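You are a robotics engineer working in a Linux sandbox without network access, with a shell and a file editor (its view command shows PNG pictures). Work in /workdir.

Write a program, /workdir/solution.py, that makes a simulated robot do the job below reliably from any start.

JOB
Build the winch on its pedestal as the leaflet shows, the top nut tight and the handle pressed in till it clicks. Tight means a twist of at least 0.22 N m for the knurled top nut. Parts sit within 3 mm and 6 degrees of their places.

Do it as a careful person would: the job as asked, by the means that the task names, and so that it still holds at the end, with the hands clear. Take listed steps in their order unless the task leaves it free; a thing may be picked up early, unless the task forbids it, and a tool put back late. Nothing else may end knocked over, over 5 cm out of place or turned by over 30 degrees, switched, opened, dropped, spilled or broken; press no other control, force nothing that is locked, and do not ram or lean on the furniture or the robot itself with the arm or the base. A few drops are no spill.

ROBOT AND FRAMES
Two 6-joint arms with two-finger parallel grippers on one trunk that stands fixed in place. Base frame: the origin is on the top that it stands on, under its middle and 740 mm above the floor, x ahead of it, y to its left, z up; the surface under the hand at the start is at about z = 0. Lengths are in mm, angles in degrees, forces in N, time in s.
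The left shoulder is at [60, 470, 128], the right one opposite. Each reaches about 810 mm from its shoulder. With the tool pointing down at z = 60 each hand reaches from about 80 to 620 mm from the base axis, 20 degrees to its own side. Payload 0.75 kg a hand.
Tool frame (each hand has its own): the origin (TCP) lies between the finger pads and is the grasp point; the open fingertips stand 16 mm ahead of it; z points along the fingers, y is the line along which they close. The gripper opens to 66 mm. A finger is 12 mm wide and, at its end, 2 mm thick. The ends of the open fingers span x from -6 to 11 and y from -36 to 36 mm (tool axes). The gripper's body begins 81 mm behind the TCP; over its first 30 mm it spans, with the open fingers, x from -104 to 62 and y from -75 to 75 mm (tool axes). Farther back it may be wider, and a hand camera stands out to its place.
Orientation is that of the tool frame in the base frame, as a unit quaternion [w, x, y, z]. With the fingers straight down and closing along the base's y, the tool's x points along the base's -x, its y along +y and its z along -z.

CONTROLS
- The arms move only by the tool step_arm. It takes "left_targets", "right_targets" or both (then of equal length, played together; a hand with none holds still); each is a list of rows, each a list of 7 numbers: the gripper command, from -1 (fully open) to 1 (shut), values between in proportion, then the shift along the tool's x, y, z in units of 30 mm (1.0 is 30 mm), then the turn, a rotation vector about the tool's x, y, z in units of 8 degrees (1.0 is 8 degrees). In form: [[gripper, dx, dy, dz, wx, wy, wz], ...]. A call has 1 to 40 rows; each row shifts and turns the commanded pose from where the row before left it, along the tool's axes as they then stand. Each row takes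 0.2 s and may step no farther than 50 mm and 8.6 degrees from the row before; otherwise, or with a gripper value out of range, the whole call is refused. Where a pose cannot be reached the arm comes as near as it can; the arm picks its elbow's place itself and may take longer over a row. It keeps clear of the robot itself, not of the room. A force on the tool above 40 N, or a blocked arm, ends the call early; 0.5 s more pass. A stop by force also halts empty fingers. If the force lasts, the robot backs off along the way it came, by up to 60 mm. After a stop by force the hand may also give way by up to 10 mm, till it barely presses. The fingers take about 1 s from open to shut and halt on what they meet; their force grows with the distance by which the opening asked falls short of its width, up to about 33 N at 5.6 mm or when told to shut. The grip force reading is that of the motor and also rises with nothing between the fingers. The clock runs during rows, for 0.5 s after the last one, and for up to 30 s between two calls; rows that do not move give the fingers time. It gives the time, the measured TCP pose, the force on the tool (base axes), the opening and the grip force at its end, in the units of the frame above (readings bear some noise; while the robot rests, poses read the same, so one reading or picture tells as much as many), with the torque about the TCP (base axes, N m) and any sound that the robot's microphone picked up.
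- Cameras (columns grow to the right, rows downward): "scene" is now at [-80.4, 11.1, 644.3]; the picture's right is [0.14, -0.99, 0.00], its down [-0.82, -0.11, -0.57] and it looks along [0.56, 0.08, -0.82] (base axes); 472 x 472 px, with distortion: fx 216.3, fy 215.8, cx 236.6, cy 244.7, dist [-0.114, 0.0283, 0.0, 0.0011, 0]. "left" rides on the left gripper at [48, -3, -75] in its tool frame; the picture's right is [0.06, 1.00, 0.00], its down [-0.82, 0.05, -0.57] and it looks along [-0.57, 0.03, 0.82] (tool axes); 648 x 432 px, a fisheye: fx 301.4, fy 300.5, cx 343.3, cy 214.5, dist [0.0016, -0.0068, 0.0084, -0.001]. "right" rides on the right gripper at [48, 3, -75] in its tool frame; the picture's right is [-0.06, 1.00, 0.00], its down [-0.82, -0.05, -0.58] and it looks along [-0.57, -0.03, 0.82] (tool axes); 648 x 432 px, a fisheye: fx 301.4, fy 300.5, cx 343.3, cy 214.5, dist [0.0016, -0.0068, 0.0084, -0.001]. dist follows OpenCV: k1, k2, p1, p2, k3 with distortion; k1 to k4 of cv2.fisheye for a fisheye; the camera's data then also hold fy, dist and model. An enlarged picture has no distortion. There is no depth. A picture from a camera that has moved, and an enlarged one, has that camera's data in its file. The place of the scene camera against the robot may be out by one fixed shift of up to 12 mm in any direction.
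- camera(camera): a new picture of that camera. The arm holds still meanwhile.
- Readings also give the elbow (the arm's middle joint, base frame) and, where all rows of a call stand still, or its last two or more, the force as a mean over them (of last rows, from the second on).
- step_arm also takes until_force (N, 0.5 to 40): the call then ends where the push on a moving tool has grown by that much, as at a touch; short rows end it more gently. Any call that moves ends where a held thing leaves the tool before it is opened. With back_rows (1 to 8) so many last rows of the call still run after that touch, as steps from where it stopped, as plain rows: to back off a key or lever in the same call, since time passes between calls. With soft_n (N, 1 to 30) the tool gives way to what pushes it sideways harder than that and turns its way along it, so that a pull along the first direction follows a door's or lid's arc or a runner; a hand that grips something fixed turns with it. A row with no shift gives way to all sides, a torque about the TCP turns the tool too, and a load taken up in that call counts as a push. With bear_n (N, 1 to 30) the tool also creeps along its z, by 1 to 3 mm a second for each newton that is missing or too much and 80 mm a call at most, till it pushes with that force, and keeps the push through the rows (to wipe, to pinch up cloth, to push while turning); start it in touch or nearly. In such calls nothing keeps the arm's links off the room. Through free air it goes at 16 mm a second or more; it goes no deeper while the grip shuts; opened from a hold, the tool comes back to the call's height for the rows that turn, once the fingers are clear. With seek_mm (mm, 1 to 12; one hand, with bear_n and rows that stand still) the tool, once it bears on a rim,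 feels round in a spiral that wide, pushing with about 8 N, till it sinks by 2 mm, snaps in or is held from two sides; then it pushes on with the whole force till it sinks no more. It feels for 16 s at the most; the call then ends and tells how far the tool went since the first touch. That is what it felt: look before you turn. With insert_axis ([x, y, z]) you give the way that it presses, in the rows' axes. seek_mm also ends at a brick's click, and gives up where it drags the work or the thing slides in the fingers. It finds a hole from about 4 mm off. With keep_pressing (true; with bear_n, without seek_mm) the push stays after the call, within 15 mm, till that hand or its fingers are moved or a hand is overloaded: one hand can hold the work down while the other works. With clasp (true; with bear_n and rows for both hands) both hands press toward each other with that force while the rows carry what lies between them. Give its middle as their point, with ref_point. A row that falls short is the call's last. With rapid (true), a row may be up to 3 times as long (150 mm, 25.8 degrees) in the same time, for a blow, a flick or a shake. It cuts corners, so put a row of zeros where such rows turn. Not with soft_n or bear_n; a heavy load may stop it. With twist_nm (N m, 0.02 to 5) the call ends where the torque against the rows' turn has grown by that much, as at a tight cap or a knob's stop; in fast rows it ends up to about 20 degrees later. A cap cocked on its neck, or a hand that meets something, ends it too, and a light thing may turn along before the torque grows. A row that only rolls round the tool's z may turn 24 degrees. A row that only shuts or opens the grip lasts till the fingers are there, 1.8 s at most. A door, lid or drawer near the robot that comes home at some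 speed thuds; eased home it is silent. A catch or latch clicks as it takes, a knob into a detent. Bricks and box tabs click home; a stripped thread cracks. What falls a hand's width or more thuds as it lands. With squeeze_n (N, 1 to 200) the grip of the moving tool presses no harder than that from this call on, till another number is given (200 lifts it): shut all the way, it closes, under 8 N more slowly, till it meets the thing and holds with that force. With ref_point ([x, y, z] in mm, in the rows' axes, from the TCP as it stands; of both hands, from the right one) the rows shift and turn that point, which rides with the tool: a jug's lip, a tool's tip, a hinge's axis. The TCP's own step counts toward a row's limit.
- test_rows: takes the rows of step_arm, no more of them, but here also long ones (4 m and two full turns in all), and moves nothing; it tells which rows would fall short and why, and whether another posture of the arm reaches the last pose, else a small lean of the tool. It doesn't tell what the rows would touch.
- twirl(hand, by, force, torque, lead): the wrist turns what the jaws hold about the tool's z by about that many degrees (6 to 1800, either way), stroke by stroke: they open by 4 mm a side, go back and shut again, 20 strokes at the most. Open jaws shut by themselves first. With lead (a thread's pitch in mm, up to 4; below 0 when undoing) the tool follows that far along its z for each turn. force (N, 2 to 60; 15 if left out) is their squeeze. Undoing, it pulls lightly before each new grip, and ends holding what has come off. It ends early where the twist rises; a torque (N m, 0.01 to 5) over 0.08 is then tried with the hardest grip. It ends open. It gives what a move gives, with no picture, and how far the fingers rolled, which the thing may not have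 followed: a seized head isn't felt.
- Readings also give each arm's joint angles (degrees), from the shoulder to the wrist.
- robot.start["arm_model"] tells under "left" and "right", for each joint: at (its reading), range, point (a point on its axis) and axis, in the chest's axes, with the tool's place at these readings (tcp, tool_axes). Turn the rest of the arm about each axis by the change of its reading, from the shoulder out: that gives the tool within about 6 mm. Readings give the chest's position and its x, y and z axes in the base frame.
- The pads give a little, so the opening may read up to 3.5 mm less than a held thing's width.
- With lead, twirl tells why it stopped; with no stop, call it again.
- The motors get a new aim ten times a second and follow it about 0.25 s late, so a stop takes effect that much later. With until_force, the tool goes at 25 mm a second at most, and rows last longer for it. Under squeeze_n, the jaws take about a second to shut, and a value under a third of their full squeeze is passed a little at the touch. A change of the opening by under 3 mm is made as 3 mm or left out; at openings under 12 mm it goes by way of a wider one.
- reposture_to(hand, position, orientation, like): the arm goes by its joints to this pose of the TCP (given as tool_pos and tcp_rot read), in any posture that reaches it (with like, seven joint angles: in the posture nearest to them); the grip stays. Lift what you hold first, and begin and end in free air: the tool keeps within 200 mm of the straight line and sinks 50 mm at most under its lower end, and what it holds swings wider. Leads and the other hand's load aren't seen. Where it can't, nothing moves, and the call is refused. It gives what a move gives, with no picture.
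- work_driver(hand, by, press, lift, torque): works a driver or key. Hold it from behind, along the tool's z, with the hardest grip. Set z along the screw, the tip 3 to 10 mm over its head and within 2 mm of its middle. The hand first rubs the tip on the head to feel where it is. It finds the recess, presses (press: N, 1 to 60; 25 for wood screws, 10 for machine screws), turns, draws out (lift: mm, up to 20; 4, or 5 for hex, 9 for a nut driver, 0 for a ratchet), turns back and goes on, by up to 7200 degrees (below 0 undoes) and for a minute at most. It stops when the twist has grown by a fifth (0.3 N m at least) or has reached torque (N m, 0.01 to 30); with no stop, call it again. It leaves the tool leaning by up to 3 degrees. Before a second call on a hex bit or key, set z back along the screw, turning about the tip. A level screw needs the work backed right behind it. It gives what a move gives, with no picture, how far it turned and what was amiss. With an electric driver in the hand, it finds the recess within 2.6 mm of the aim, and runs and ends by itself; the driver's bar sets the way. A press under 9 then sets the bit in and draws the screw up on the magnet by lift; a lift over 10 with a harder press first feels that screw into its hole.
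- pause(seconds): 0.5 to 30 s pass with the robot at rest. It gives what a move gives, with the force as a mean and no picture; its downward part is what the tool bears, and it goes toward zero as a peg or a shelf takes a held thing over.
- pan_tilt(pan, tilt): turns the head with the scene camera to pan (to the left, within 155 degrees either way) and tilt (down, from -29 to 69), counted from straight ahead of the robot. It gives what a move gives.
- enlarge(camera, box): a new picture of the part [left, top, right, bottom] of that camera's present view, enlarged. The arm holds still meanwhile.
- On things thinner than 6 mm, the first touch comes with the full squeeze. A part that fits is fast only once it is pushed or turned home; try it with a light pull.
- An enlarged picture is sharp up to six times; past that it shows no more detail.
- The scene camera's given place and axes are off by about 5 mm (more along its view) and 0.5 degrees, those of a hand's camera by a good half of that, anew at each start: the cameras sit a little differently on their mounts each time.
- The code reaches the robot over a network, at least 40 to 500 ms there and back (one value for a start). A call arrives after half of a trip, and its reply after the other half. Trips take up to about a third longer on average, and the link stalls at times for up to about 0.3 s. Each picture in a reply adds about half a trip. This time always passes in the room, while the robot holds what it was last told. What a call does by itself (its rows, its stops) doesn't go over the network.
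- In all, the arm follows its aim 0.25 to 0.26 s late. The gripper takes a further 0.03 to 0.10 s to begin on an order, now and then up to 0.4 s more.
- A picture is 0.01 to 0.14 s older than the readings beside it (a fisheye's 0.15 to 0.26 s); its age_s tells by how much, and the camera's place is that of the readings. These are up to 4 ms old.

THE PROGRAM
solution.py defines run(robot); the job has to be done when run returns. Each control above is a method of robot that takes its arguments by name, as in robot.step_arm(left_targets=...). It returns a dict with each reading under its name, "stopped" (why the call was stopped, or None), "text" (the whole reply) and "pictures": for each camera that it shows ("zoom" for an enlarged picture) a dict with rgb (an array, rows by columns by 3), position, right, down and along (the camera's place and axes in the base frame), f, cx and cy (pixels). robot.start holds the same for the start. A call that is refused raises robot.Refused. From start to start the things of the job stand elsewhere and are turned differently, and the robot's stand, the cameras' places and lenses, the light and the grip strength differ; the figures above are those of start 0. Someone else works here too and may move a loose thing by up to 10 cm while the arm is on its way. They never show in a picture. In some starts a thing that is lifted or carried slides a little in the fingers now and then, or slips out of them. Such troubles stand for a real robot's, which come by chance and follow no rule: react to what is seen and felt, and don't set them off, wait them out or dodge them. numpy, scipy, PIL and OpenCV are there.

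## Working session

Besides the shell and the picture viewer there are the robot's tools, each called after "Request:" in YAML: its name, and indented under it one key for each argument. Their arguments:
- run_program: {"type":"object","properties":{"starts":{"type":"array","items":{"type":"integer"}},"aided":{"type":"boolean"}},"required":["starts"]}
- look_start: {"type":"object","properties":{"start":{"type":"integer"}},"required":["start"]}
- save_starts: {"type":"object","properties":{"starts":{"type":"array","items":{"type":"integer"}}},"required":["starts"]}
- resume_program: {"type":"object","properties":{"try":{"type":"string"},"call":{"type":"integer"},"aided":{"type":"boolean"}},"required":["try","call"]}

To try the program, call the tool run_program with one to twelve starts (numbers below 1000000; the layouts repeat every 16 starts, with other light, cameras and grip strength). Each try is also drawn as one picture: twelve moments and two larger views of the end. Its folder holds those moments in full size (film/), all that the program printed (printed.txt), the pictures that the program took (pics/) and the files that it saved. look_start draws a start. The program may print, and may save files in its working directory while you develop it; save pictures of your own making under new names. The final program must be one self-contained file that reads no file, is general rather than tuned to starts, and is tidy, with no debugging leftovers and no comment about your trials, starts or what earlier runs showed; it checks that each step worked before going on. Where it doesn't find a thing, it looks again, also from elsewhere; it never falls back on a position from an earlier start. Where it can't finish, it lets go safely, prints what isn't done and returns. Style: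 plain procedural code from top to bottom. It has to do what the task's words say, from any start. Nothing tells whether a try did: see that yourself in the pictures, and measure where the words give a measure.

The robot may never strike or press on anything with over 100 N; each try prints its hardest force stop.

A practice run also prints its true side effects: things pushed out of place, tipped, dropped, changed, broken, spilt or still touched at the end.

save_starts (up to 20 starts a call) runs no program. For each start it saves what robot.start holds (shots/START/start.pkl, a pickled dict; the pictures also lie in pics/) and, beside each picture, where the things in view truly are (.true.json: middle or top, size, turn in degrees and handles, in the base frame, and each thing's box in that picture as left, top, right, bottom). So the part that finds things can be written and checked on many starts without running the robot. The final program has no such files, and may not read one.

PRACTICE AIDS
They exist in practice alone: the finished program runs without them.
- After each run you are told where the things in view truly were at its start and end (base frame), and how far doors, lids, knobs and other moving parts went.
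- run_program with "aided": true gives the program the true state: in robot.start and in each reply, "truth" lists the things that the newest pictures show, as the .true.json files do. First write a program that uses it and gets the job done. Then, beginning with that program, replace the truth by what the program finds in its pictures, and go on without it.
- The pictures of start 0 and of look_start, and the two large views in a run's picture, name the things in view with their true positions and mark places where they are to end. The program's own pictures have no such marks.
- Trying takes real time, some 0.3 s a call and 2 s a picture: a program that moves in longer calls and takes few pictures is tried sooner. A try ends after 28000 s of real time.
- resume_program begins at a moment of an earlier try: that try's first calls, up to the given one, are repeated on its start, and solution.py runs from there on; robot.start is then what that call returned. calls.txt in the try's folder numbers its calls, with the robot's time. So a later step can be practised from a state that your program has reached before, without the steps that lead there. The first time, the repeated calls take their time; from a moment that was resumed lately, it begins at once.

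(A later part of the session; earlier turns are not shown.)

```bash
cd /workdir; cat src/70_plan.py src/30_paths.py
```

```text
# ---------------------------------------------------------------- choosing grips

def grip_pose(kind, lean, turn, side=0, lying=False):
    """The hand's pose in a part's frame: the camera side toward the heading turn, the fingers leaning that way, and
    the middle of as much pad as reaches over the part on the part's axis. The handle's bar may be taken from a side.
    A lying part is taken farther down its length, and with the fingers' ends no deeper than its underside."""
    hand = about(1, -lean) @ about(0, 180)
    if kind == 'drum':
        return shift(0, 0, 59) @ about(2, turn) @ hand @ shift(-3, 0, -7)
    if kind == 'knob':
        return shift(KNOB, 0, 74) @ about(2, turn) @ hand @ shift(-3, 0, -9.5)
    u, v = (w.ravel() for w in np.meshgrid(np.linspace(0, 1, 21), np.linspace(0, 1, 33)))
    pad = np.c_[(1 - u) * (1 - v), u * (1 - v), u * v, (1 - u) * v] @ PAD
    pad = carry(hand, np.insert(pad, 1, 0, axis=1))
    lowest, bite = pad[:, 2].min(), min(height_of(kind) - 2, 19) if lying else KINDS[kind]['bite']
    middle = np.average(pad[:, 0], weights=(pad[:, 2] < lowest + bite) * (1 - v))
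    if lying:
        deepest = (pad[:, 0] * np.sign(lean)).max() - (3 if kind == 'pawl' else radius_of(kind) - 1)
        middle = np.sign(lean) * max(middle * np.sign(lean), deepest)
    top = shift(*grip_point(kind))
    if kind == 'handle':
        top = top @ about(1, -4.5) @ about(0, side) @ shift(0, 0, 6.5)
    return top @ about(2, turn) @ shift(-middle, 0, -bite - lowest) @ hand


def new_grip(kind, at, width, dislike, skews=(0,), draw=None):
    """A grip: the hand's pose on the part, the part's width there, how much less it is liked than the best, and by how
    much the part may lie askew to it, for the shutting fingers to turn. The fingers give so much when they let go, and
    come and go from above, or else along themselves, draw times as far."""
    return dict(grip=at, width=width, opening=min(width + 11 + max(skews) / 6, 66), dislike=dislike, skews=skews,
                give=30 if kind == 'handle' else 10, draw=draw or {'drum': 1.5, 'handle': 1}.get(kind))


def grips_for(kind, leans=None):
    """The grips with which a kind of part is put in."""
    shape = KINDS[kind]
    leans = leans or shape['leans']
    grips = [new_grip(kind, grip_pose(kind, lean, turn, side), BAR_THICKNESS if side else shape['width'],
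                      leans.index(lean) * min(0.5, 4 / len(leans)), draw=(kind == 'handle') / np.cos(np.radians(lean)))
             for lean in leans for turn in shape.get('turns', (0,)) for side in ((0, 90, -90) if kind == 'handle' else (0,))]
    if kind == 'handle':
        hand, knob = hand_balls(shape['width'] + 11), part_balls(kind)[-6:]
        grips = [grip for grip in grips if (cdist(knob[:, :3], carry(grip['grip'], hand[:, :3])) - hand[:, 3]).min() > 25]
    return grips


def grips_lying(kind, leans):
    """The grips for a part that has toppled."""
    shape = KINDS[kind]
    skews = (0, -4, 4, -8, 8, -12, 12, -16, 16) if kind == 'pawl' else (0, -3, 3)
    return [new_grip(kind, grip_pose(kind, lean, turn, lying=True), shape['width'], 0, skews, 1)
            for lean in leans for turn in shape.get('turns', (0,))]


def grips_endwise(kind):
    """The grips that take a toppled part by its two ends."""
    tips = -3 if kind in ('pin', 'pawl') else radius_of(kind) - 10
    hand = shift(tips, 0, height_of(kind) / 2) @ about(1, -90) @ about(2, -90) @ shift(-3, 0, -16)
    return [new_grip(kind, about(2, turn) @ hand, height_of(kind), 2, draw=1)
            for turn in (range(0, 360, 10) if KINDS[kind].get('alike') == 360 else (0,)) if height_of(kind) < 40]


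def grips_to_move(kind, at):
    """The grips with which a kind of part can be carried from this pose to a better place."""
    if toppled(kind, at) and kind != 'drum':
        return grips_lying(kind, RIGHTING_LEANS + (75, -75, 90, -90, 105, -105)) + grips_endwise(kind)
    grips = grips_for(kind, None if kind == 'drum' else ALL_LEANS)
    if kind == 'gear':
        return [dict(grip, skews=(0, -7.5, 7.5)) for grip in grips]
    if kind == 'pawl':
        grips += [new_grip(kind, shift(-3, 0, 0) @ grip_pose(kind, lean, turn), 8, 1 + abs(lean) / 20, (0, -15, 15, -30, 30))
                  for lean in ALL_LEANS for turn in (0, 180)]
    if kind == 'handle':
        grips += [new_grip(kind, grip_pose('knob', lean, side * (90 + askew)), 30, 2)
                  for lean in range(-135, 136, 15) for side in (-1, 1) for askew in (0, -15, 15, -30, 30)]
    return grips


def shunned(h, grip):
    """How much less a grip is liked for having failed at this step."""
    return 6 * sum(h == plan['hand'] and np.allclose(grip['grip'], plan['grip']) for plan in JOB['tried'])


def backed_off(grip, hand, distance):
    """A gripping pose drawn back along the way by which the fingers come and go."""
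    return hand @ shift(0, 0, -distance * grip['draw']) if grip['draw'] else shift(0, 0, distance) @ hand


def lift_for(kind):
    return {'spindle': 55, 'handle': 35}.get(kind, 25)


def ease(h, hands, width, obstacles, theirs=()):
    """How well an arm does at each row of hand poses: by the clearance and the joints' room, or below zero."""
    q = joints_for(h, hands)
    room = np.minimum(joint_room(q), (q[..., 2] - 22) / 2).min(1)
    score = np.full(len(q), -99.0)
    ok = (np.nan_to_num(room, nan=-1) > 2) & (np.ptp(q, axis=1).max(1) < 90)
    if ok.any():
        clear = clearance(h, q[ok].reshape(-1, 6), width, obstacles, tips=4, theirs=theirs).reshape(ok.sum(), -1).min(1)
        score[ok] = np.where(clear > 4, np.minimum(clear, 12) + np.interp(room[ok], (2, 6, 20), (0, 2.5, 5)), clear - 50)
    return score


def less(score, dislike):
    """Scores lowered, yet so that what can be done stays above zero."""
    return np.where(score > 0, np.maximum(score - dislike, 0.1), score)


def best_of(plans):
    return max(filter(None, plans), key=lambda plan: plan['score'], default=None)


def gripping(thing, at, grip):
    """The hand's pose for a grip on a part at this pose, raised a little where the fingers' ends would meet what the
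    part lies on."""
    hands = at @ grip['grip']
    ends = carry(hands, hand_balls(grip['opening'])[:12, :3])
    apart = distances(np.insert(ends, 3, 0, axis=-1), all_obstacles(thing)).min(-1)
    return shift(0, 0, np.clip(0.5 - apart, 0, 2 if toppled(thing['kind'], at.reshape(-1, 4, 4)[0]) else 4)) @ hands


def pick_option(h, thing, at, grip):
    """The best way to take a part that lies at this pose with a given grip: the score, and the turn into a like
    pose that the part has to be given in thought."""
    kind = thing['kind']
    turns, skews = (v.ravel() for v in np.meshgrid(like_turns(kind, 10), grip['skews']))
    spins = about(2, turns + skews)
    if toppled(kind, at) and kind in EITHER_WAY_UP:
        spins, skews = np.vstack([spins, upturned(kind) @ spins]), np.tile(skews, 2)
    hands = gripping(thing, at @ spins, grip)
    way = [backed_off(grip, hands, d) for d in (0, 15, 35)] + [shift(0, 0, lift_for(kind)) @ hands]
    score = less(ease(h, np.stack(way, 1), grip['opening'], all_obstacles(thing)), abs(skews) / 12 + 8 * abs(hands[:, 2, 1]))
    return score.max(), spins[score.argmax()]


def built(kind):
    """The topmost part of a kind on the pedestal."""
    return max((thing for thing in [JOB['base']] + JOB['things'] if thing['kind'] == kind and thing['state'] == 'built'),
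               key=lambda thing: thing['pose'][2, 3])


def seat_of(step):
    x, y, z, turn = step['seat']
    return built(step['on'])['pose'] @ shift(x, y, z) @ about(2, turn)


def press_option(h, thing, at, holder_q):
    """The best pose, and its score, in which an arm's shut fingers stand on the head of the handle at this pose
    while the other arm holds its bar."""
    leans, turns = (v.ravel() for v in np.meshgrid((0, 15, -15, 30, -30, 42), np.arange(0, 360, 20)))
    hands = at @ shift(0, 0, height_of('handle')) @ about(2, turns) @ about(1, -leans) @ about(0, 180) @ shift(-3, 0, -16)
    obstacles = all_obstacles(thing) + [b for b in part_blocks('handle', at) if norm(b[:2] - at[:2, 3]) > 40]
    score = ease(h, np.stack([shift(0, 0, z) @ hands for z in (0, 30)], 1), 0, obstacles,
                 arm_balls(OTHER[h], holder_q[None], 20)[0]) - abs(leans) / 8
    return score.max(), hands[score.argmax()]


def place_option(h, thing, step, grip):
    """The best way to put a part in with a given grip: the score, the turn on its seat, and how high to let go."""
    kind = thing['kind']
    obstacles = all_obstacles(thing)
    spins = np.arange(-180, 180, 15) if kind == 'handle' else like_turns(kind)
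    seats = seat_of(step) @ about(2, spins)
    hands = seats @ grip['grip']
    score, release = np.full(len(hands), -99.0), np.zeros(len(hands))
    for height in step['release']:
        todo = np.flatnonzero(score < 0)
        if len(todo):
            way = [shift(0, 0, z) @ hands[todo] for z in np.linspace(height, step['clear'] + 14, 2 + int(step['clear'] / 30))]
            way.append(backed_off(grip, way[0], 30))
            score[todo] = ease(h, np.stack(way, 1), grip['width'] + grip['give'] - 4, obstacles)
            release[todo] = height
    for k in np.flatnonzero(score > 0) if kind == 'handle' else ():
        pressing = press_option(OTHER[h], thing, seats[k], joints_for(h, hands[k]))[0]
        score[k] = max(score[k] + pressing - abs(spins[k]) / 30, 1) if pressing > 0 else -1
    score = less(score, 0.2 * release)
    return score.max(), spins[score.argmax()], release[score.argmax()]


def place_options(thing, step):
    """All the ways in which a hand can put a part in."""
    options = []
    for h, grip in itertools.product(HANDS, grips_for(thing['kind'])):
        score, spin, release = place_option(h, thing, step, grip)
        if score > 0:
            options.append(dict(grip, hand=h, score=score - grip['dislike'] - shunned(h, grip), seat_spin=spin, release=release))
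    return options


def direct_plan(thing, at, places):
    """The best way to take a part from this pose and put it in with one and the same grip."""
    picks = [(place, *pick_option(place['hand'], thing, at, place)) for place in places]
    return best_of(dict(place, thing=thing, score=place['score'] + score, ease=score, spin=spin)
                   for place, score, spin in picks if score > 0)


def takings_of(thing):
    """All the ways in which a hand can take a part from where it lies, the best first."""
    picks = [(h, grip, *pick_option(h, thing, thing['pose'], grip)) for grip in grips_to_move(thing['kind'], thing['pose'])
             for h in HANDS]
    return sorted((dict(grip, thing=thing, hand=h, spin=spin, ease=score, score=score - grip['dislike'] - shunned(h, grip))
                   for h, grip, score, spin in picks if score > 0), key=lambda taking: -taking['score'])


def free_places(thing, upright):
    """Resting poses for a part in the open, upright or as it lies, those within easy reach of both hands first."""
    kind, at = thing['kind'], thing['pose']
    rests = about(2, np.arange(0, KINDS[kind].get('alike', 1), 45))
    if kind == 'handle':
        rests = np.vstack([rests @ shift(-BALANCE, 0, 16) @ about(0, roll) for roll in (90, -90) if roll * at[2, 1] > -45])
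    elif not upright:
        rests = grounded(kind, about(2, np.arange(0, 360, 45)) @ shift(*-carry(at, middle_of(kind))) @ at)
    x, y, way = (v.ravel() for v in np.meshgrid(range(140, 520, 25), range(-300, 480, 25), range(len(rests))))
    poses, balls = shift(x, y, 0) @ rests[way], part_balls(kind)[::2]
    high = np.insert(carry(shift(0, 0, 1e4) @ poses, balls[:, :3]), 3, balls[:, 3], axis=2)
    free = distances(high, [b[:6] + [2e4] for b in all_obstacles(thing)]).min(1)
    merit = np.minimum(free, 70) - 0.25 * np.max([norm(np.c_[x, y] - SHOULDER[h][:2], axis=1) for h in HANDS], 0)
    order, chosen = np.argsort(-merit, kind='stable'), []
    for k in order[free[order] > 12]:
        if len(chosen) < 25 * len(rests) and all(np.hypot(x[k] - x[j], y[k] - y[j]) > 45 or way[k] != way[j] for j in chosen):
            chosen.append(k)
    return poses[chosen]


def relay_plan(thing, places, least, upright=True):
    """The best way to set a part down in the open, where a hand can take it again and bring it to one of some places,
    if any are given; both times with some least ease."""
    takings, plans = [taking for taking in takings_of(thing) if taking['ease'] > least], []
    for at in free_places(thing, upright) if takings else ():
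        onward = direct_plan(thing, at, places) if places else dict(score=0, ease=99)
        for taking in takings if onward and onward['ease'] > least else ():
            score, spin = pick_option(taking['hand'], thing, at, dict(taking, skews=(0,)) if upright else taking)
            if score > 0:
                plans.append(dict(taking, score=2 * taking['score'] + score + onward['score'], relay=at @ spin))
                break
        if len(plans) >= 8:
            break
    return best_of(plans)


def stroke_plan(thing, angle):
    """The grip with which a built part can be turned farthest toward an angle in one stroke, and how far."""
    kind, plans = thing['kind'], []
    spins = np.sign(angle) * np.arange(0, 360, 10)
    wanted = int(np.ceil(min(abs(angle), 130) / 10))
    for h, grip in itertools.product(HANDS, grips_for(kind)[:1 if kind == 'drum' else None]):
        hands = thing['pose'] @ about(2, spins) @ grip['grip']
        score = ease(h, np.stack([hands, backed_off(grip, hands, 30)], 1), grip['opening'], all_obstacles(thing))
        q = joints_for(h, hands)
        score[(abs(q - np.roll(q, 1, 0)).max(1) > 28) | (abs(q[:, 5]) > 160)] = -1
        for start in range(36 if kind in ('drum', 'nut') else 1):
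            ahead = np.minimum.accumulate(np.roll(score, -start)[:wanted + 1])
            count = (ahead > 0).sum() - 1
            if count > 0:
                plans.append(dict(grip, hand=h, score=3 * count + ahead[count] - grip['dislike'] - shunned(h, grip),
                                  spin=about(2, spins[start]), angle=np.sign(angle) * min(abs(angle), 10 * count)))
    if not plans:
        raise Trouble('no way to turn the %s' % kind)
    return best_of(plans)


# ---------------------------------------------------------------- keeping clear
# An obstacle is an upright rounded block: x, y, turn, half length, half width, rounding, top.

def block(x, y, radius, top, turn=0, length=0, width=0):
    return [x, y, turn, length, width, radius, top]


def hand_balls(width):
    """Balls (x, y, z, radius) that stand for a gripper with its fingers this far apart."""
    balls = []
    for z in (16, 10, 3, -5, -14, -24, -34, -45):
        k = (16 - z) / 61
        for x in np.linspace(-2.5 - 23.5 * k, 8.5 + 20.5 * k, 3 + int(4 * k)):
            balls += [(x, s * (width / 2 + t), z, 0) for s in (-1, 1) for t in (0, 2.5 + 21.5 * k)]
    balls += [(x, s * (width / 2 + t), -58, 0) for x in (-19, 0, 19) for s in (-1, 1) for t in (0, 12, 24)]
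    balls += [(x, y, z, 0) for x, z in ((19, -70), (0, -70), (-19, -70), (30, -94), (-30, -94))
              for y in np.linspace(-75, 75, 13)]
    balls += [(x, y, z, 0) for x, z in ((-87, -90), (-95, -93), (-104, -113), (-68, -130), (-70, -97), (-50, -100))
              for y in (-22, -7, 7, 22)]
    balls += [(x, y, z, 0) for x, z in ((54, -70), (63, -83), (50, -93), (41, -80)) for y in (-11, 0, 11)]
    balls += [(0, y, -115, 33) for y in (-15, 15)] + [(0, 0, z, 36) for z in (-145, -175, -200, -225)]
    return np.array(balls, float)


def distances(balls, obstacles):
    """How far each ball is from the nearest obstacle."""
    o = np.array(obstacles, float).reshape(-1, 7)
    flat = balls.reshape(-1, 4)
    near = flat[:, 2] - flat[:, 3]
    for x, y, turn, length, width, radius, top in o:
        size = np.hypot(length, width) + radius + 80
        k = np.flatnonzero((abs(flat[:, 0] - x) < size) & (abs(flat[:, 1] - y) < size) & (flat[:, 2] < top + 80))
        local = abs((flat[k, :2] - (x, y)) @ about(2, turn)[:2, :2])
        side = norm(np.maximum(local - (length, width), 0), axis=1) - radius
        above = flat[k, 2] - top
        apart = np.where((side > 0) & (above > 0), np.hypot(side, above), np.maximum(side, above))
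        near[k] = np.minimum(near[k], apart - flat[k, 3])
    return near.reshape(balls.shape[:-1])


def arm_balls(h, q, width, load=None):
    """The balls of a hand, of what it holds and of its forearm, at a stack of joint readings."""
    own = hand_balls(width) if load is None else np.vstack([hand_balls(width), load])
    elbow, wrist, _ = chain(h, q + ARM[h]['errors'][:6])
    forearm = np.stack([elbow[:, :3, 3] * k + wrist[:, :3, 3] * (1 - k) for k in np.linspace(0.15, 1, 6)], 1)
    centres = np.concatenate([carry(hand_pose(h, q), own[:, :3]), forearm + ARM[h]['errors'][6:9]], 1)
    radii = np.broadcast_to(np.r_[own[:, 3], [42] * 6], centres.shape[:2])
    return np.dstack([centres, radii])


def present_balls(h):
    return arm_balls(h, ARM[h]['q'][None], ARM[h]['width'], ARM[h]['load'])[0]


def clearance(h, q, width, obstacles, load=None, tips=0, theirs=None):
    """The least distance of an arm from the obstacles, the top and the other arm, for a stack of joint readings.
    The fingers' ends count as so much (tips) farther off; theirs are the other arm's balls, if not its present ones."""
    q = np.atleast_2d(q)
    clear = np.full(len(q), -99.0)
    ok = joint_room(q) > -10
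    if ok.any():
        balls = arm_balls(h, q[ok], width, load)
        apart = distances(balls, obstacles)
        own = hand_balls(width)
        apart[:, :len(own)] += tips * np.clip((own[:, 2] + 20) / 30, 0, 1)
        clear[ok] = apart.min(1)
    theirs = present_balls(OTHER[h]) if theirs is None else theirs
    if ok.any() and len(theirs):
        theirs = np.vstack([theirs[theirs[:, 3] > 0], theirs[::3]])
        mine = np.concatenate([balls[:, ::3], balls[:, -12:]], 1)
        between = cdist(mine[..., :3].reshape(-1, 3), theirs[:, :3]) - theirs[:, 3] - mine[..., 3].reshape(-1, 1)
        clear[ok] = np.minimum(clear[ok], between.reshape(len(mine), -1).min(1) - 20)
    return clear


def risen(h, q, height):
    """A way straight up by this height, drawn in toward the shoulder where the arm's reach ends."""
    start = hand_pose(h, q)
    inward = SHOULDER[h][:2] - start[:2, 3]
    way, drawn = [], 0
    for up in np.arange(20, height + 10, 20):
        pulls = drawn + np.arange(0, 45, 4.0)
        x, y = np.outer(inward / norm(inward), pulls)
        options = joints_for(h, shift(x, y, up) @ start)
        good = (joint_room(options) > min(1, joint_room(q) - 1)) & (abs(options - q).max(1) < 90)
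        if not good.any():
            break
        q, drawn = options[good.argmax()], pulls[good.argmax()]
        way.append(q)
    return way


def escape(h, q, obstacles):
    """A way from the joint readings q out into free air, each step toward the most room."""
    arm = ARM[h]
    way, clear = [q], clearance(h, q, arm['width'], obstacles, arm['load'])[0]
    while clear < FREE_AIR + 4 and len(way) < 20:
        options = joints_for(h, shift(*ESCAPE_STEPS.T) @ hand_pose(h, way[-1]))
        good = (joint_room(options) > min(1, joint_room(q) - 1)) & (abs(options - way[-1]).max(1) < 25)
        clears = np.where(good, clearance(h, options, arm['width'], obstacles, arm['load']), -99)
        best = (clears + 0.25 * ESCAPE_STEPS[:, 2]).argmax()
        if clears[best] < clear - 0.5:
            break
        way.append(options[best])
        clear = clears[best]
    return way


def through(knots):
    return [q for a, b in zip(knots, knots[1:]) for q in np.linspace(a, b, 3 + int(abs(b - a).max() / 2.5))[1:]]


def detour(h, ends, clear_of, wanted):
    """The shortest way between two postures that keeps a wanted clearance, by way of a posture round about each:
    for choice one straight above it. None if there is none."""
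    random, knots, costs = np.random.default_rng(0), [], []
    for q in ends:
        above = np.array([q] + risen(h, q, 320)[1::2])
        around = above[random.integers(len(above), size=70)] + random.normal(size=(70, 6)) * np.linspace(3, 35, 70)[:, None]
        options = np.vstack([above, np.clip(around, JOINT_RANGE[0] + 5, JOINT_RANGE[1] - 5)])
        good = (clear_of(options) >= wanted) & (joint_room(options) > min(1, joint_room(q) - 1))
        knots.append(options[good])
        costs.append((norm(options - q, axis=1) + 50 * (np.arange(len(options)) >= len(above)))[good])
    cost = costs[0][:, None] + cdist(*knots) + costs[1]
    for attempt in range(120 if cost.size else 0):
        i, j = np.unravel_index(cost.argmin(), cost.shape)
        if np.isinf(cost[i, j]):
            break
        stops = [ends[0], knots[0][i], knots[1][j], ends[1]]
        for leg, blocked in ((0, np.s_[i]), (2, np.s_[:, j]), (1, np.s_[i, j])):
            if clear_of(through(stops[leg:leg + 2])).min() < wanted:
                cost[blocked] = np.inf
                break
        else:
            return through(stops)
    return None


def route(h, goal, obstacles):
    """A clear way to the joint readings goal: straight, or else out into free air, round about and in again."""
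    arm = ARM[h]

    def clear_of(way):
        return clearance(h, np.array(way), arm['width'], obstacles, arm['load'])
    way = through([arm['q'], goal])
    hands = hand_pose(h, np.array(way))[:, :3, 3]
    wanted = [clear_of(q) - 2 + 0.25 * norm(hands - hand_pose(h, q)[:3, 3], axis=1) for q in (arm['q'], goal)]
    if (clear_of(way) > np.minimum(FREE_AIR, np.min(wanted, 0))).all():
        return way
    out, back = escape(h, arm['q'], obstacles), escape(h, goal, obstacles)
    for wanted in (FREE_AIR, 14):
        way = detour(h, (out[-1], back[-1]), clear_of, min(wanted, clear_of([out[-1], back[-1]]).min() - 2))
        if way:
            return out[1:] + way + back[-2::-1]
    raise Trouble('no clear way for the %s arm' % h)


def travel(h, goal):
    """Takes an arm through free air to the joint readings goal."""
    arm = ARM[h]
    if arm['adrift']:
        reposture(h, arm['aim'])
    stopped = follow(h, route(h, goal, all_obstacles()), 0.7 if arm['load'] is not None else 1.0, 3)
    if stopped:
        raise Trouble('the %s arm was stopped on its way: %s' % (h, stopped))


def park(h):
    if abs(ARM[h]['q'] - PARK_POSTURE).max() > 5:
        travel(h, PARK_POSTURE)
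```

```bash
cd /workdir; cat src/60_parts.py src/65_survey.py
```

```text
# ---------------------------------------------------------------- the parts' shapes

def height_of(kind):
    return max(z for _, z in KINDS[kind]['section'])


def radius_of(kind):
    return max(r for r, _ in KINDS[kind]['section'])


def middle_of(kind):
    return np.array([0, 0, height_of(kind) / 2])


def size_of(kind):
    return np.hypot(radius_of(kind), height_of(kind) / 2)


def grip_point(kind):
    return np.array((BALANCE, 0, 21 + 0.08 * BALANCE) if kind == 'handle' else (0, 0, height_of(kind)), float)


def like_turns(kind, step=15):
    """The turns after which a part looks the same."""
    return np.arange(0, 360, KINDS[kind].get('alike') or step)


def toppled(kind, at):
    return kind != 'handle' and lean_of(at) > 45


def upturned(kind):
    return shift(0, 0, height_of(kind)) @ about(0, 180)


def both_sides(half):
    return np.array(half + [(x, -y) for x, y in half[::-1]], float)


def carry_edges(m, edges):
    return np.c_[carry(m, edges[:, :3]), edges[:, 3:6] @ m[:3, :3].T]


def hidden_by(kind, points, eye):
    """Which points the body of a part hides from the eye, all in the part's frame."""
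    shape = KINDS[kind]
    if 'body' not in shape:
        body = np.zeros((2000, 700), np.uint8)
        cut = shape['section'] + [(0, 0)] * (shape['section'][0][0] == 0)
        cut += [(cut[-1][0] - 3, 0), (cut[-1][0] - 8, cut[0][1] - 4)] * (kind == 'drum')
        cv2.fillPoly(body, [np.round(np.array(cut) * 10 + (0, 10)).astype(np.int32)], 1)
        shape['body'] = cv2.erode(body, np.ones((3, 3), np.uint8))
    ray = eye - points[:, :3]
    nearby = np.geomspace(0.4, 130, 30) / norm(ray, axis=1, keepdims=True)
    crossing = (np.linspace(0.5, height_of(kind) - 0.5, 12) - points[:, 2:3]) / (ray[:, 2:] + 1e-9)
    steps = points[:, None, :3] + np.clip(np.hstack([nearby, crossing]), nearby[:, :1], 1)[..., None] * ray[:, None]
    return shape['body'][np.clip(steps[..., 2] * 10 + 10.5, 0, 1999).astype(int),
                         np.clip(norm(steps[..., :2], axis=2) * 10 + 0.5, 0, 699).astype(int)].any(1)


def pocket_edges(pockets, z):
    return [carry_edges(shift(x, y, z) @ about(2, turn), polygon(both_sides(rim), 0))
            for x, y, turn in pockets for rim in POCKET_RIMS]


def part_edges(kind, eye):
    """The edges of a part that can be seen from the eye, in the part's frame."""
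    section = KINDS[kind]['section']
    if kind == 'pawl' and eye[2] < 0.5 * norm(eye[:2]):
        corners = both_sides(PAWL_SIDE)
        ends = np.roll(corners, -1, 0)
        facing = (ends - corners) @ (eye[1], -eye[0]) > 0.3 * norm(eye) * norm(ends - corners, axis=1)
        return np.vstack([segment((*a, 1), (*a, 13), 14) for a in corners[facing | np.roll(facing, 1)]]
                         + [segment((*a, z), (*b, z), int(1.3 * norm(b - a))) for a, b in zip(corners[facing], ends[facing])
                            for z in (0.2, 13.8)])
    if kind == 'pawl':
        return np.vstack([polygon(both_sides(PAWL_TOP), 14, 0.7), polygon(both_sides(PAWL_SIDE), 13.3, 2.5)])
    if kind == 'gear':
        tooth = np.array([(12.7, -1.8, 0), (16, -0.72, 0), (16, 0.72, 0), (12.7, 1.8, 0)])
        outline = carry(about(2, np.arange(16) * 22.5), tooth).reshape(-1, 3)[:, :2]
        return np.vstack([polygon(outline, 12, 2), circle(4.25, 12)])
    edges = [circle(r, z, count=int(max(40, 1.5 * r)) if z > 1 or eye[2] < 90 else 20) for r, z in section if r > 0]
    edges += [flanks(low, high, eye, int(2 + (high[1] - low[1]) / 3)) for high, low in zip(section, section[1:])
              if high[1] - low[1] > 8 + 0.5 * abs(high[0] - low[0])]
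    if kind == 'knob':
        edges = edges[:2] + edges[4:]
    if kind == 'pedestal':
        edges += pocket_edges(BASE_POCKETS, POCKET_TOP) + [circle(r, BOSS_TOP, boss, 30) for boss in BOSSES for r in (9, 5.14)]
        edges += [circle(3.45, 25, 52 * about(2, a)[:2, 0], 20) for a in (0, -40, 140, 180)]
    if kind == 'drum':
        edges += pocket_edges(DRUM_POCKETS, 99)
    if kind == 'feeder':
        edges += [segment((24, s * 8, 4), (49, s * 5.3, 4), 14) for s in (-1, 1)] + [segment((56.5, -5, 8), (56.5, 5, 8), 6)]
    if kind == 'handle':
        edges.append(carry_edges(shift(KNOB, 0, 0), part_edges('knob', eye - (KNOB, 0, 0))))
        bar = np.vstack([segment(*[(x, side * half, levels[k]) for x, half, *levels in BAR], 40)
                         for side in (-1, 1) for k in (0, 1)])
        facing = (eye - bar[:, :3] - np.outer(eye[0] - bar[:, 0], (0, 0, 0.08)))[:, 1:] * np.repeat(
            [(-1, -1), (-1, 1), (1, -1), (1, 1)], 40, axis=0)
        edges.append(bar[(facing > 0).any(1) & ~hidden_by('knob', bar[:, :3] - (KNOB, 0, 0), eye - (KNOB, 0, 0))])
    edges = np.vstack(edges)
    return edges[~hidden_by(kind, edges, eye)]


def visible_edges(thing, at, eye):
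    """Those edges of a thing at this pose that no other part hides; the eye is in the thing's frame."""
    edges = part_edges(thing['kind'], eye)
    for other in [JOB['base']] + JOB['things']:
        if other is not thing and other['state'] != 'lost':
            place = inv(pose_of(other)) @ at
            if len(edges) and norm(place[:2, 3]) < 200:
                edges = edges[~hidden_by(other['kind'], carry(place, edges[:, :3]), carry(place, eye))]
    return edges


def pose_of(thing):
    return hand_pose(thing['hand']) @ ARM[thing['hand']]['holds'] if thing['state'] == 'held' else thing['pose']


def part_blocks(kind, at):
    """A part as obstacles."""
    x, y, z = at[:3, 3]
    turn = heading(at[:, 0])
    if kind == 'handle':
        balls = part_balls(kind)
        return [block(x, y, r, z + r) for (x, y, z), r in zip(carry(at, balls[:, :3]), balls[:, 3])]
    if lean_of(at) > 8:
        frame = about(2, heading(at[:, 2]))
        points = carry(inv(frame) @ at, part_balls(kind)[:, :3])
        low, high = points.min(0), points.max(0)
        half = (high - low)[:2] / 2
        rounding = half.min() * abs(at[2, 2])
        return [block(*carry(frame, (low + high) / 2)[:2], rounding, high[2], heading(at[:, 2]), *half - rounding)]
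    if kind == 'pawl':
        return [block(x, y, 4, z + 14, turn, 4.5)]
    section = KINDS[kind]['section']
    blocks = [block(x, y, r, z + top) for r, top in section
              if not any(r1 >= r and top1 >= top and (r1, top1) != (r, top) for r1, top1 in section)]
    if kind == 'drum':
        blocks += [block(*carry(at, (px, py, 0))[:2], 6.7, z + 99, turn, 4.5) for px, py, _ in DRUM_POCKETS]
    if kind == 'feeder':
        blocks.append(block(*carry(at, (38, 0, 0))[:2], 7, z + 9, turn, 13))
    return blocks


def part_balls(kind):
    """Balls that stand for a part in the hand."""
    if kind == 'handle':
        bar = [(x, 0, 21 + 0.08 * x, 10) for x in range(20, KNOB, 12)]
        return np.array([(0, 0, 8, 8), (0, 0, 17, 15)] + bar + [(KNOB, 0, z, 15) for z in range(47, 110, 12)], float)
    if kind == 'pawl':
        return np.array([(x, y, z, 0) for x, y in both_sides(PAWL_SIDE) for z in (0, 14)], float)
    balls = [(*point[:3], 0) for r, z in KINDS[kind]['section'] for point in circle(r, z, count=4 + int(r / 2))]
    balls += [(0, 0, z, 8) for z in range(8, height_of(kind) - 20, 12)]
    return np.array(balls + [(x, 0, 4, 5) for x in (30, 42, 53)] * (kind == 'feeder'), float)


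def furniture_blocks(kinds):
    return [[*carry(at, (*b[:2], 0))[:2], heading(at[:, 0]), *b[3:]] for kind, at in JOB['furniture'].items()
            for b in FURNITURE[kind] if kind in kinds]


def known_blocks(without=None):
    parts = [b for thing in JOB['things'] if thing is not without and thing['state'] in ('loose', 'built')
             for b in part_blocks(thing['kind'], thing['pose'])]
    bases = [block(*SHOULDER[h][:2] + ARM[h]['errors'][6:8], 112, 200) for h in HANDS]
    mast = np.array(MAST, float)
    mast[:, :2] += np.mean([ARM[h]['errors'][6:8] for h in HANDS], 0)
    return JOB['fixtures'] + furniture_blocks(FURNITURE) + parts + bases + mast.tolist()


def all_obstacles(without=None):
    return known_blocks(without) + JOB['unknown'] + JOB['feared']


def pedestal_blocks():
    at = JOB['pedestal']
    x, y, turn = *at[:2, 3], heading(at[:, 0])
    return ([block(x, y, 3, 20, turn, 77, 82), block(x, y, 62, 25), block(x, y, 18, 50), block(x, y, 15, POST_TOP)]
            + [block(*carry(at, (*boss, 0))[:2], 9, 37.6) for boss in BOSSES]
            + [block(*carry(at, (px, py, 0))[:2], 6.7, 37.5, turn + pt, 4.5) for px, py, pt in BASE_POCKETS])


# ---------------------------------------------------------------- measuring a part

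def picture_of(h, thing, margin=12):
    """An enlarged picture of a thing where it is thought to be."""
    r, top = radius_of(thing['kind']) + margin, height_of(thing['kind'])
    outline = np.vstack([circle(r, z, count=12) for z in (top + margin / 2, -margin / 2)])
    if thing['kind'] == 'handle':
        outline = np.vstack([outline] + [circle(r, z, (KNOB, 0), 6) for z in (30, 125)])
    if thing['kind'] == 'feeder':
        outline = np.vstack([outline, circle(margin, 5, (55, 0), 6)])
    return snap(h, carry(inv(camera_pose(h, ARM[h]['q'])) @ pose_of(thing), outline[:, :3]), 0)


def measure(pictures, thing, spread, search=0, variants=np.eye(4)[None], pivot=None, within=999):
    """A thing's pose from pictures, and the share of its edges that were met. spread is how far it may be from where
    it is thought to be, along the room's axes and about its own; search (mm) and variants of its pose widen the first look.
    Only edges within so far of its axis count."""
    pivot = grip_point(thing['kind']) if pivot is None else pivot
    spread = np.array(spread, float)
    start = guess = pose_of(thing)

    def changed(x):
        return shift(*x[:3]) @ start @ shift(*pivot) @ pose(np.r_[0, 0, 0, x[3:]]) @ shift(*-np.array(pivot))

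    def edges_from(eye, picture=None):
        edges = visible_edges(thing, start, eye)
        return edges[norm(edges[:, :2], axis=1) < within]
    guesses, slides, effects = guess @ variants, [], []
    for picture in pictures if search else ():
        view = inv(picture['pose'])
        edges = edges_from(carry(inv(guess), picture['pose'][:3, 3]))
        shown = edges[uncovered(picture, pixels(picture, carry(guess, edges[:, :3])))]
        if len(shown) < 20:
            return guess, 0
        middle = shown[:, :3].mean(0)
        index, slide = slide_to_match(picture, view @ guesses, shown if len(variants) == 1 else edges,
                                      search * picture['f'] / carry(view @ guess, middle)[2])
        start, guesses = guesses[index], guesses[index:index + 1]
        slides.append(slide)
        effects.append(slopes(lambda x: pixels(picture, carry(changed(x * spread), middle)), np.zeros(6))[1])
    if search:
        effect = np.vstack(effects)
        start = changed(spread * np.linalg.solve(effect.T @ effect + np.eye(6), effect.T @ np.concatenate(slides)))
    x, share, count, told = fit_edges(pictures, edges_from, lambda x, p: inv(p['pose']) @ changed(x), np.zeros(6),
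                                      spread / 4, (9, 6, 4, 3, 3))
    for p in pictures: note_fit(p, inv(p['pose']) @ changed(x), edges_from, '%s %.2f' % (thing['kind'], share))  #D
    note('measure', thing['kind'], gap(guess, changed(x), pivot), share, count, sys._getframe(1).f_code.co_name)  #D
    return changed(x), share * (count >= 20)


def refined(pictures, thing, search):
    """The pose of a resting part that may be so far from where it is thought to be, and the share of its edges met."""
    alike = KINDS[thing['kind']].get('alike', 0)
    swing = min(alike / 2, 180 if search > 5 else 12)
    spread = [search, search, 3, 0.01, 0.01, 8 if alike else 0.01]
    variants = about(2, np.linspace(-swing, swing, 1 + 2 * int(swing / 3)))
    if thing['kind'] == 'handle' and thing['state'] == 'built':
        variants, spread = about(2, np.arange(-25, 25.1, 0.7)), [3, 3, 3, 2, 2, 2]
    elif thing['kind'] == 'handle' or lean_of(thing['pose']) > 3:
        variants, spread = about(2, [0]), [search, search, search if thing['kind'] == 'handle' else 2, 4, 4, 4]
    best, random, middle = measure(pictures, thing, spread, search, variants), np.random.default_rng(0), shift(KNOB / 2, 0, 30)
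    for size in np.linspace(1, 0.2, 24) if thing['kind'] == 'handle' and search > 6 else ():
        guess = best[0] @ middle @ pose(size * random.normal(0, (4, 4, 4, 12, 3, 3))) @ inv(middle)
        best = max(best, measure(pictures, thing, spread, 5, inv(thing['pose']) @ guess[None]), key=lambda fit: fit[1])
    return best


# ---------------------------------------------------------------- surveying the top

def overview(h, point):
    """A picture of the top round a point as if a hand's camera looked straight down, put together from enlarged ones."""
    at = camera_pose(h, ARM[h]['q'])
    xs, ys = (np.arange(v + VIEW_REACH, v - VIEW_REACH, -1 / MAP_SCALE) for v in point[:2])
    total, weights = np.zeros((len(xs), len(ys), 3), np.float32), np.zeros((len(xs), len(ys), 1), np.float32)
    for rows, columns in itertools.product((slice(len(xs) // 2 + 20), slice(len(xs) // 2 - 20, None)), repeat=2):
        picture = snap(h, carry(inv(at), [(xs[rows][i], ys[columns][j], 0) for i in (0, -1) for j in (0, -1)]), 0)
        free = np.uint8(uncovered(picture, np.dstack(np.meshgrid(*map(np.arange, picture['rgb'].shape[1::-1]))), 1))
        layers = np.dstack([picture['rgb'], np.minimum(cv2.distanceTransform(free, cv2.DIST_L1, 3), 30)]).astype(np.float32)
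        layers = top_view(picture, layers, xs[rows], ys[columns], 0)
        total[rows, columns] += layers[..., :3] * layers[..., 3:]
        weights[rows, columns] += layers[..., 3:]
    x, y, z = at[:3, 3]
    return dict(rgb=np.uint8(total / np.maximum(weights, 1e-6) + 0.5), fingers=np.uint8(weights[..., 0] < 1), camera=h,
                pose=shift(x, y, z) @ about(2, -90) @ about(0, 180), f=z * MAP_SCALE,
                cx=(ys[0] - y) * MAP_SCALE, cy=(xs[0] - x) * MAP_SCALE)


def tour(lookouts):
    """Overviews of the top round some points, each by the nearer hand."""
    views = []
    for x, y in lookouts:
        h = 'left' if y > 0 else 'right'
        try:
            park(OTHER[h])
            face(h, np.array([x, y, 0]), (460,), (85, 75, 65, 55))
        except Trouble:
            continue
        views.append(overview(h, (x, y)))
    return views


def colour_map(view, colour):
    """How much each pixel of an overview looks like a colour, from 0 to 255."""
    if colour not in view:
        level = tones(dict(view))
        mat = (view['fingers'] == 0) & (level[..., 1] < -0.08)
        usual = np.median(level[mat], 0) if mat.any() else np.zeros(3, np.float32)
        mat = np.float32(mat & (norm((level - usual)[..., 1:], axis=2) < 0.1))[..., None]
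        level -= (cv2.blur(level * mat, (91, 91)) + 1e-3 * usual) / (cv2.blur(mat, (91, 91))[..., None] + 1e-3)
        for name, (mean, spread) in COLOURS.items():
            unlike = 1 - np.exp(-0.5 * (((level - np.float32(mean)) / np.float32(spread)) ** 2).sum(2))
            view[name] = np.uint8(255 * (unlike if name == 'not mat' else 1 - unlike ** 2))
    return view[colour]


def cropped(view, points):
    """The part of an overview round some points."""
    spots = pixels(view, points)
    (left, top), (right, bottom) = np.clip([spots.min(0) - 50, spots.max(0) + 50], 0, None).astype(int)
    return dict(view, rgb=view['rgb'][top:bottom, left:right], fingers=view['fingers'][top:bottom, left:right],
                cx=view['cx'] - left, cy=view['cy'] - top)


def outline_of(kind, grow):
    """The outline of a piece of furniture, grown by so much, as pairs of points at its foot and top."""
    if kind == 'leaflet':
        points = carry(about(1, -63), polygon(both_sides([(-grow, 210 + grow), (99, 210 + grow)]), 0, 8)[:, :3])
        return np.stack([points[points[:, 2] < 80]] * 2, 1)
    blocks = np.array(FURNITURE[kind], float)
    halves = blocks[:, 3:5] + 0.85 * blocks[:, 5:6]
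    pairs = np.vstack([np.stack([polygon(b[:2] + (half + grow) * both_sides([(1, 1), (-1, 1)]), z, 10)[:, :3]
                                 for z in (0, b[6])], 1) for b, half in zip(blocks, halves) if half[1] > 5])
    return pairs[((abs(pairs[:, :1, :2] - blocks[:, :2]) - halves).max(2).min(1) > 3) | (grow < 0)]


def pattern_of(kind, lying):
    """Where a thing shows a colour and where it shows none: the colour, a weight, and rows of points of which the least
    coloured counts."""
    if kind in FURNITURE:
        colour = 'white' if kind == 'leaflet' else 'wood'
        return [(colour, 1, outline_of(kind, -3).reshape(-1, 1, 3)), (colour, -1, outline_of(kind, 4))]
    if kind == 'handle':
        knob = np.vstack([circle(10, z, (KNOB, 0), 4) for z in (48, 60, 80, 100, 115)])[:, None, :3]
        bar = np.array([[(x, 0, 21 + 0.08 * x)] for x in range(20, 180, 16)] + [[(x, 0, z)] for x in (-9, 9) for z in (8, 22)])
        beside = np.array([[(x, 18 * s, 21 + 0.08 * x), (x, 0, 21 + 0.08 * x + 16 * s), (x, 0, 21 + 0.08 * x - 16 * s)]
                           for x in (40, 90, 140) for s in (-1, 1)] + [[(-22, 0, 22)] * 3])
        return [('red', 0.6, knob), ('steel', 0.5, bar), ('steel', -0.3, beside),
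                ('red', -0.2, np.array([[(KNOB, 0, 130)], [(KNOB, 0, 30)]]))]
    (colour, *rings), radius, height = PAINT[kind], radius_of(kind), height_of(kind)
    if lying:
        box = both_sides([(1, 1), (-1, 1)])
        inside, outside = (carry(shift(0, 0, height / 2) @ about(0, 90), polygon(box * size, 0, height / 4)[:, :3])
                           for size in ((radius / 2, height / 2 - 2), (radius + 3, height / 2 + 3)))
        return [(colour, 1, inside[:, None]), ('not mat', -1, outside[:, None])]
    if kind == 'pawl':
        inside, outside = (polygon(both_sides(PAWL_TOP) * size, 14, 4)[:, None, :3] for size in ((0.8, 0.5), (1.3, 1.9)))
        return [(colour, 1, inside), ('not mat', -1, outside)]
    inside = [circle(r, z, count=12) for r, z in rings] + [segment((28, 0, 4), (50, 0, 4))] * (kind == 'feeder')
    outside = [circle(radius + 3, z, count=12)[:, :3] for z in (height * (kind == 'pin'), height)]
    return [(colour, 1, np.vstack(inside)[:, None, :3]), ('not mat', -1, np.stack(outside, 1))]


def grounded(kind, poses):
    """Poses raised or lowered till the part just touches the top."""
    balls = part_balls(kind)
    return shift(0, 0, (balls[:, 3] - carry(poses, balls[:, :3])[..., 2]).max(-1)) @ poses


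def ways_to_rest(kind, lying):
    turns = about(2, np.arange(0, 360, 6 if kind in FURNITURE else 15))
    if kind == 'handle':
        rolls, pitches = np.meshgrid(np.arange(-180, 180, 15), np.arange(-15, 16, 7.5))
        return grounded(kind, (turns[:, None, None] @ about(1, pitches) @ about(0, rolls)).reshape(-1, 4, 4))
    if lying:
        return grounded(kind, turns @ about(0, 90))
    return turns if kind in ('pawl', 'feeder', *FURNITURE) else turns[:1]


def colour_match(views, pattern, poses):
    """How well the free parts of some overviews show a thing's pattern at each of these poses."""
    if len(poses) > 2000:
        return np.concatenate([colour_match(views, pattern, half) for half in np.array_split(poses, 2)])
    total = 0
    for colour, weight, points in pattern:
        places = carry(poses, points.reshape(-1, 3))
        value, count = 0.002, 0.01
        for view in views:
            spots = pixels(view, places)
            free = sample(view['free'], spots)
            value, count = value + free * sample(colour_map(view, colour), spots) / 255, count + free
        total = total + weight * (value / count).reshape(len(poses), len(points), -1).min(2).mean(1)
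    return total


def likely_poses(view, others, kind, lying, count):
    """The poses in which a thing's pattern best matches an overview, and some others with it, each with its match."""
    pattern, rests, random = pattern_of(kind, lying), ways_to_rest(kind, lying), np.random.default_rng(0)
    colour, _, points = pattern[0]
    marks = np.vstack([points[::3, 0] for *_, points in pattern])
    freedom = np.array([1, 1, *[0.7 * (kind == 'handle')] * 3, 60 / np.ptp(marks)])
    rows, columns = np.nonzero((colour_map(view, colour) * view['free'])[::3, ::3] > 150)
    if not len(rows):
        return []
    spots = random.integers(len(rows), size=min(3 * len(rows) * len(rests), 20000))
    rests = random.choice(rests, len(spots))
    eye, anchors = view['pose'][:3, 3], carry(rests, random.choice(points, len(spots)))[:, 0]
    rays = np.c_[view['cy'] - 3 * rows[spots], view['cx'] - 3 * columns[spots]] / view['f']
    poses = shift(*(eye[:2] + rays * (eye[2] - anchors[:, 2:]) - anchors[:, :2]).T, 0) @ rests
    poses = poses[np.argsort(-colour_match([view], pattern, poses))[:1000]]
    matches = colour_match([view] + others, pattern, poses)
    poses, found = poses[np.argsort(-matches)[:(matches > 0.2).sum()]], []
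    while len(poses) and len(found) < count:
        best = poses[0]
        for size in (12, 8, 6, 4, 4, 3, 3, 2, 2, 1, 0.5)[6 * (np.ptp(marks) < 150):]:
            x, y, z, *angles = size * freedom[:, None] * random.normal(size=(6, 100)) * (np.arange(100) > 0)
            middle = shift(*carry(best, marks.mean(0)))
            tries = shift(x, y, z) @ middle @ about(0, angles[0]) @ about(1, angles[1]) @ about(2, angles[2]) @ inv(middle) @ best
            matches = colour_match([view] + others, pattern, tries)
            best = tries[matches.argmax()]
        found.append((matches.max(), best))
        for done in (poses[0], best):
            poses = poses[norm(carry(poses, marks.mean(0)) - carry(done, marks.mean(0)), axis=1) > 15]
    return found


def free_pixels(view, blocks):
    """The pixels of an overview that neither the fingers nor these obstacles cover."""
    free = np.zeros_like(view['fingers'])
    cv2.fillConvexPoly(free, pixels(view, WORK_AREA).astype(np.int32), 1)
    free = np.pad((free > view['fingers'])[1:-1, 1:-1], 1).astype(np.uint8)
    for x, y, turn, length, width, radius, top in blocks:
        rim = circle(radius + 2, 0, count=16)[:, :3]
        rim += np.sign(rim) * (length, width, 0)
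        outline = carry(shift(x, y, np.array([0, min(top, 0.8 * view['pose'][2, 3])])) @ about(2, turn), rim)
        cv2.fillConvexPoly(free, cv2.convexHull(pixels(view, outline.reshape(-1, 3)).astype(np.int32)), 0)
    return free


def strange_pixels(view):
    """The free pixels of an overview that show something big which is not the mat."""
    other = np.uint8(colour_map(view, 'not mat') > 180) & view['free']
    return cv2.morphologyEx(other, cv2.MORPH_OPEN, np.ones((int(45 * MAP_SCALE),) * 2, np.uint8))


def missing(kind):
    if kind in FURNITURE:
        return kind not in JOB['furniture']
    return sum(thing['kind'] == kind and thing['state'] == 'lost' for thing in JOB['things'])


def sightings_of(views, kind):
    """Where some overviews may show a thing of a kind, each with its merit: by the colours, for a part by its edges too,
    and more if a second overview agrees."""
    long, guesses, found = kind in ('handle', *FURNITURE), [], []
    for view in views:
        others = [other for other in views if other is not view and long]
        for lying in (False, True)[kind == 'spindle':1 + (kind in ('pin', 'spindle'))]:
            guesses += [(*guess, view) for guess in likely_poses(view, others, kind, lying, 1 + missing(kind))]
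    if long:
        return [(match + 0.3 * (kind in FURNITURE), kind, at) for match, at, _ in guesses]
    guesses = sorted(guesses, key=lambda guess: -guess[0])[:8 + 6 * missing(kind)]
    if kind in IN_RACK and 'rack' in JOB['furniture']:
        guesses += [(0.7, JOB['furniture']['rack'] @ shift(0, y, z) @ about(0, roll), view)
                    for y, z, roll in IN_RACK[kind] for view in views]
    for match, at, view in guesses:
        points = carry(at, part_balls(kind)[:, :3])
        if uncovered(view, pixels(view, points)).mean() > 0.7:
            at, share = refined([cropped(view, points)], dict(kind=kind, pose=at, state='loose'), 6)
            note('guess', kind, at[:3, 3], lean_of(at), match, share)  #D
            found.append(((match + share) / 2, at, view))
    agreeing = [[second for second, place, other in found if other is not view and norm((place - at)[:3, 3]) < 10]
                for _, at, view in found]
    return [(0.6 * merit + 0.4 * min(max(seconds + [merit - 0.15]), merit), kind, at)
            for (merit, at, _), seconds in zip(found, agreeing)]


def recognise(views, least):
    """Notes those of the missing things that some overviews show. What is seen best has the first claim to its place."""
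    for group in BIGGEST_FIRST:
        for view in views if any(missing(kind) for kind in group) else ():
            view['free'] = free_pixels(view, known_blocks() * ('handle' not in group))
            if group in BIGGEST_FIRST[-2:]:
                view['free'] &= 1 - cv2.dilate(strange_pixels(view), np.ones((int(30 * MAP_SCALE),) * 2, np.uint8))
        finds, claimed = [find for kind in group if missing(kind) for find in sightings_of(views, kind)], []
        finds = [(merit - 0.15 * sum(kind == name and norm(at[:2, 3] - place[:2]) < 8 for name, place in JOB['absent']), kind, at)
                 for merit, kind, at in finds]
        for merit, kind, at in sorted(finds, key=lambda find: -find[0]):
            if merit > least and kind in FURNITURE:
                JOB['furniture'].setdefault(kind, at)
            elif merit > least and missing(kind):
                middle = carry(at, middle_of(kind))
                if all(norm((middle - other)[:2]) > radius + 8 for other, radius in claimed):
                    note('find', kind, middle, lean_of(at), merit)  #D
                    claimed.append((middle, max(radius_of(kind), 15 * toppled(kind, at))))
                    thing = next(thing for thing in JOB['things'] if thing['kind'] == kind and thing['state'] == 'lost')
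                    thing.update(pose=at, state='loose')
                    thing['merit'] = merit  #D


def strange_blocks(views):
    """Obstacles for the places where every overview that takes them in shows something big and unknown."""
    cells = np.array([(x, y, 0) for x in range(200, 780, 30) for y in range(-560, 700, 30)], float)
    seen = strange = 0
    for view in views:
        view['free'], spots = free_pixels(view, known_blocks()), pixels(view, cells[None])
        seen, strange = seen + sample(view['free'], spots)[0], strange + sample(strange_pixels(view), spots)[0]
    return [block(x, y, 25, 200) for x, y, _ in cells[(seen > 0) & (strange == seen)]]


def unsurveyed(height, far):
    """Obstacles for a top that has not been looked over: what lies on it, and what may stand beyond far."""
    return [block(300, 0, 5, height, 0, 600, 800), block(far + 250, 0, 5, 280, 0, 250, 800)]


def survey():
    """Looks for the things all over the top, and again from other places while parts are missing."""
    views = []
    for lookouts, least in ROUNDS:
        if lost_things():
            views += tour(lookouts)
            recognise(views, least)
            note_views(views)  #D
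    return views
```

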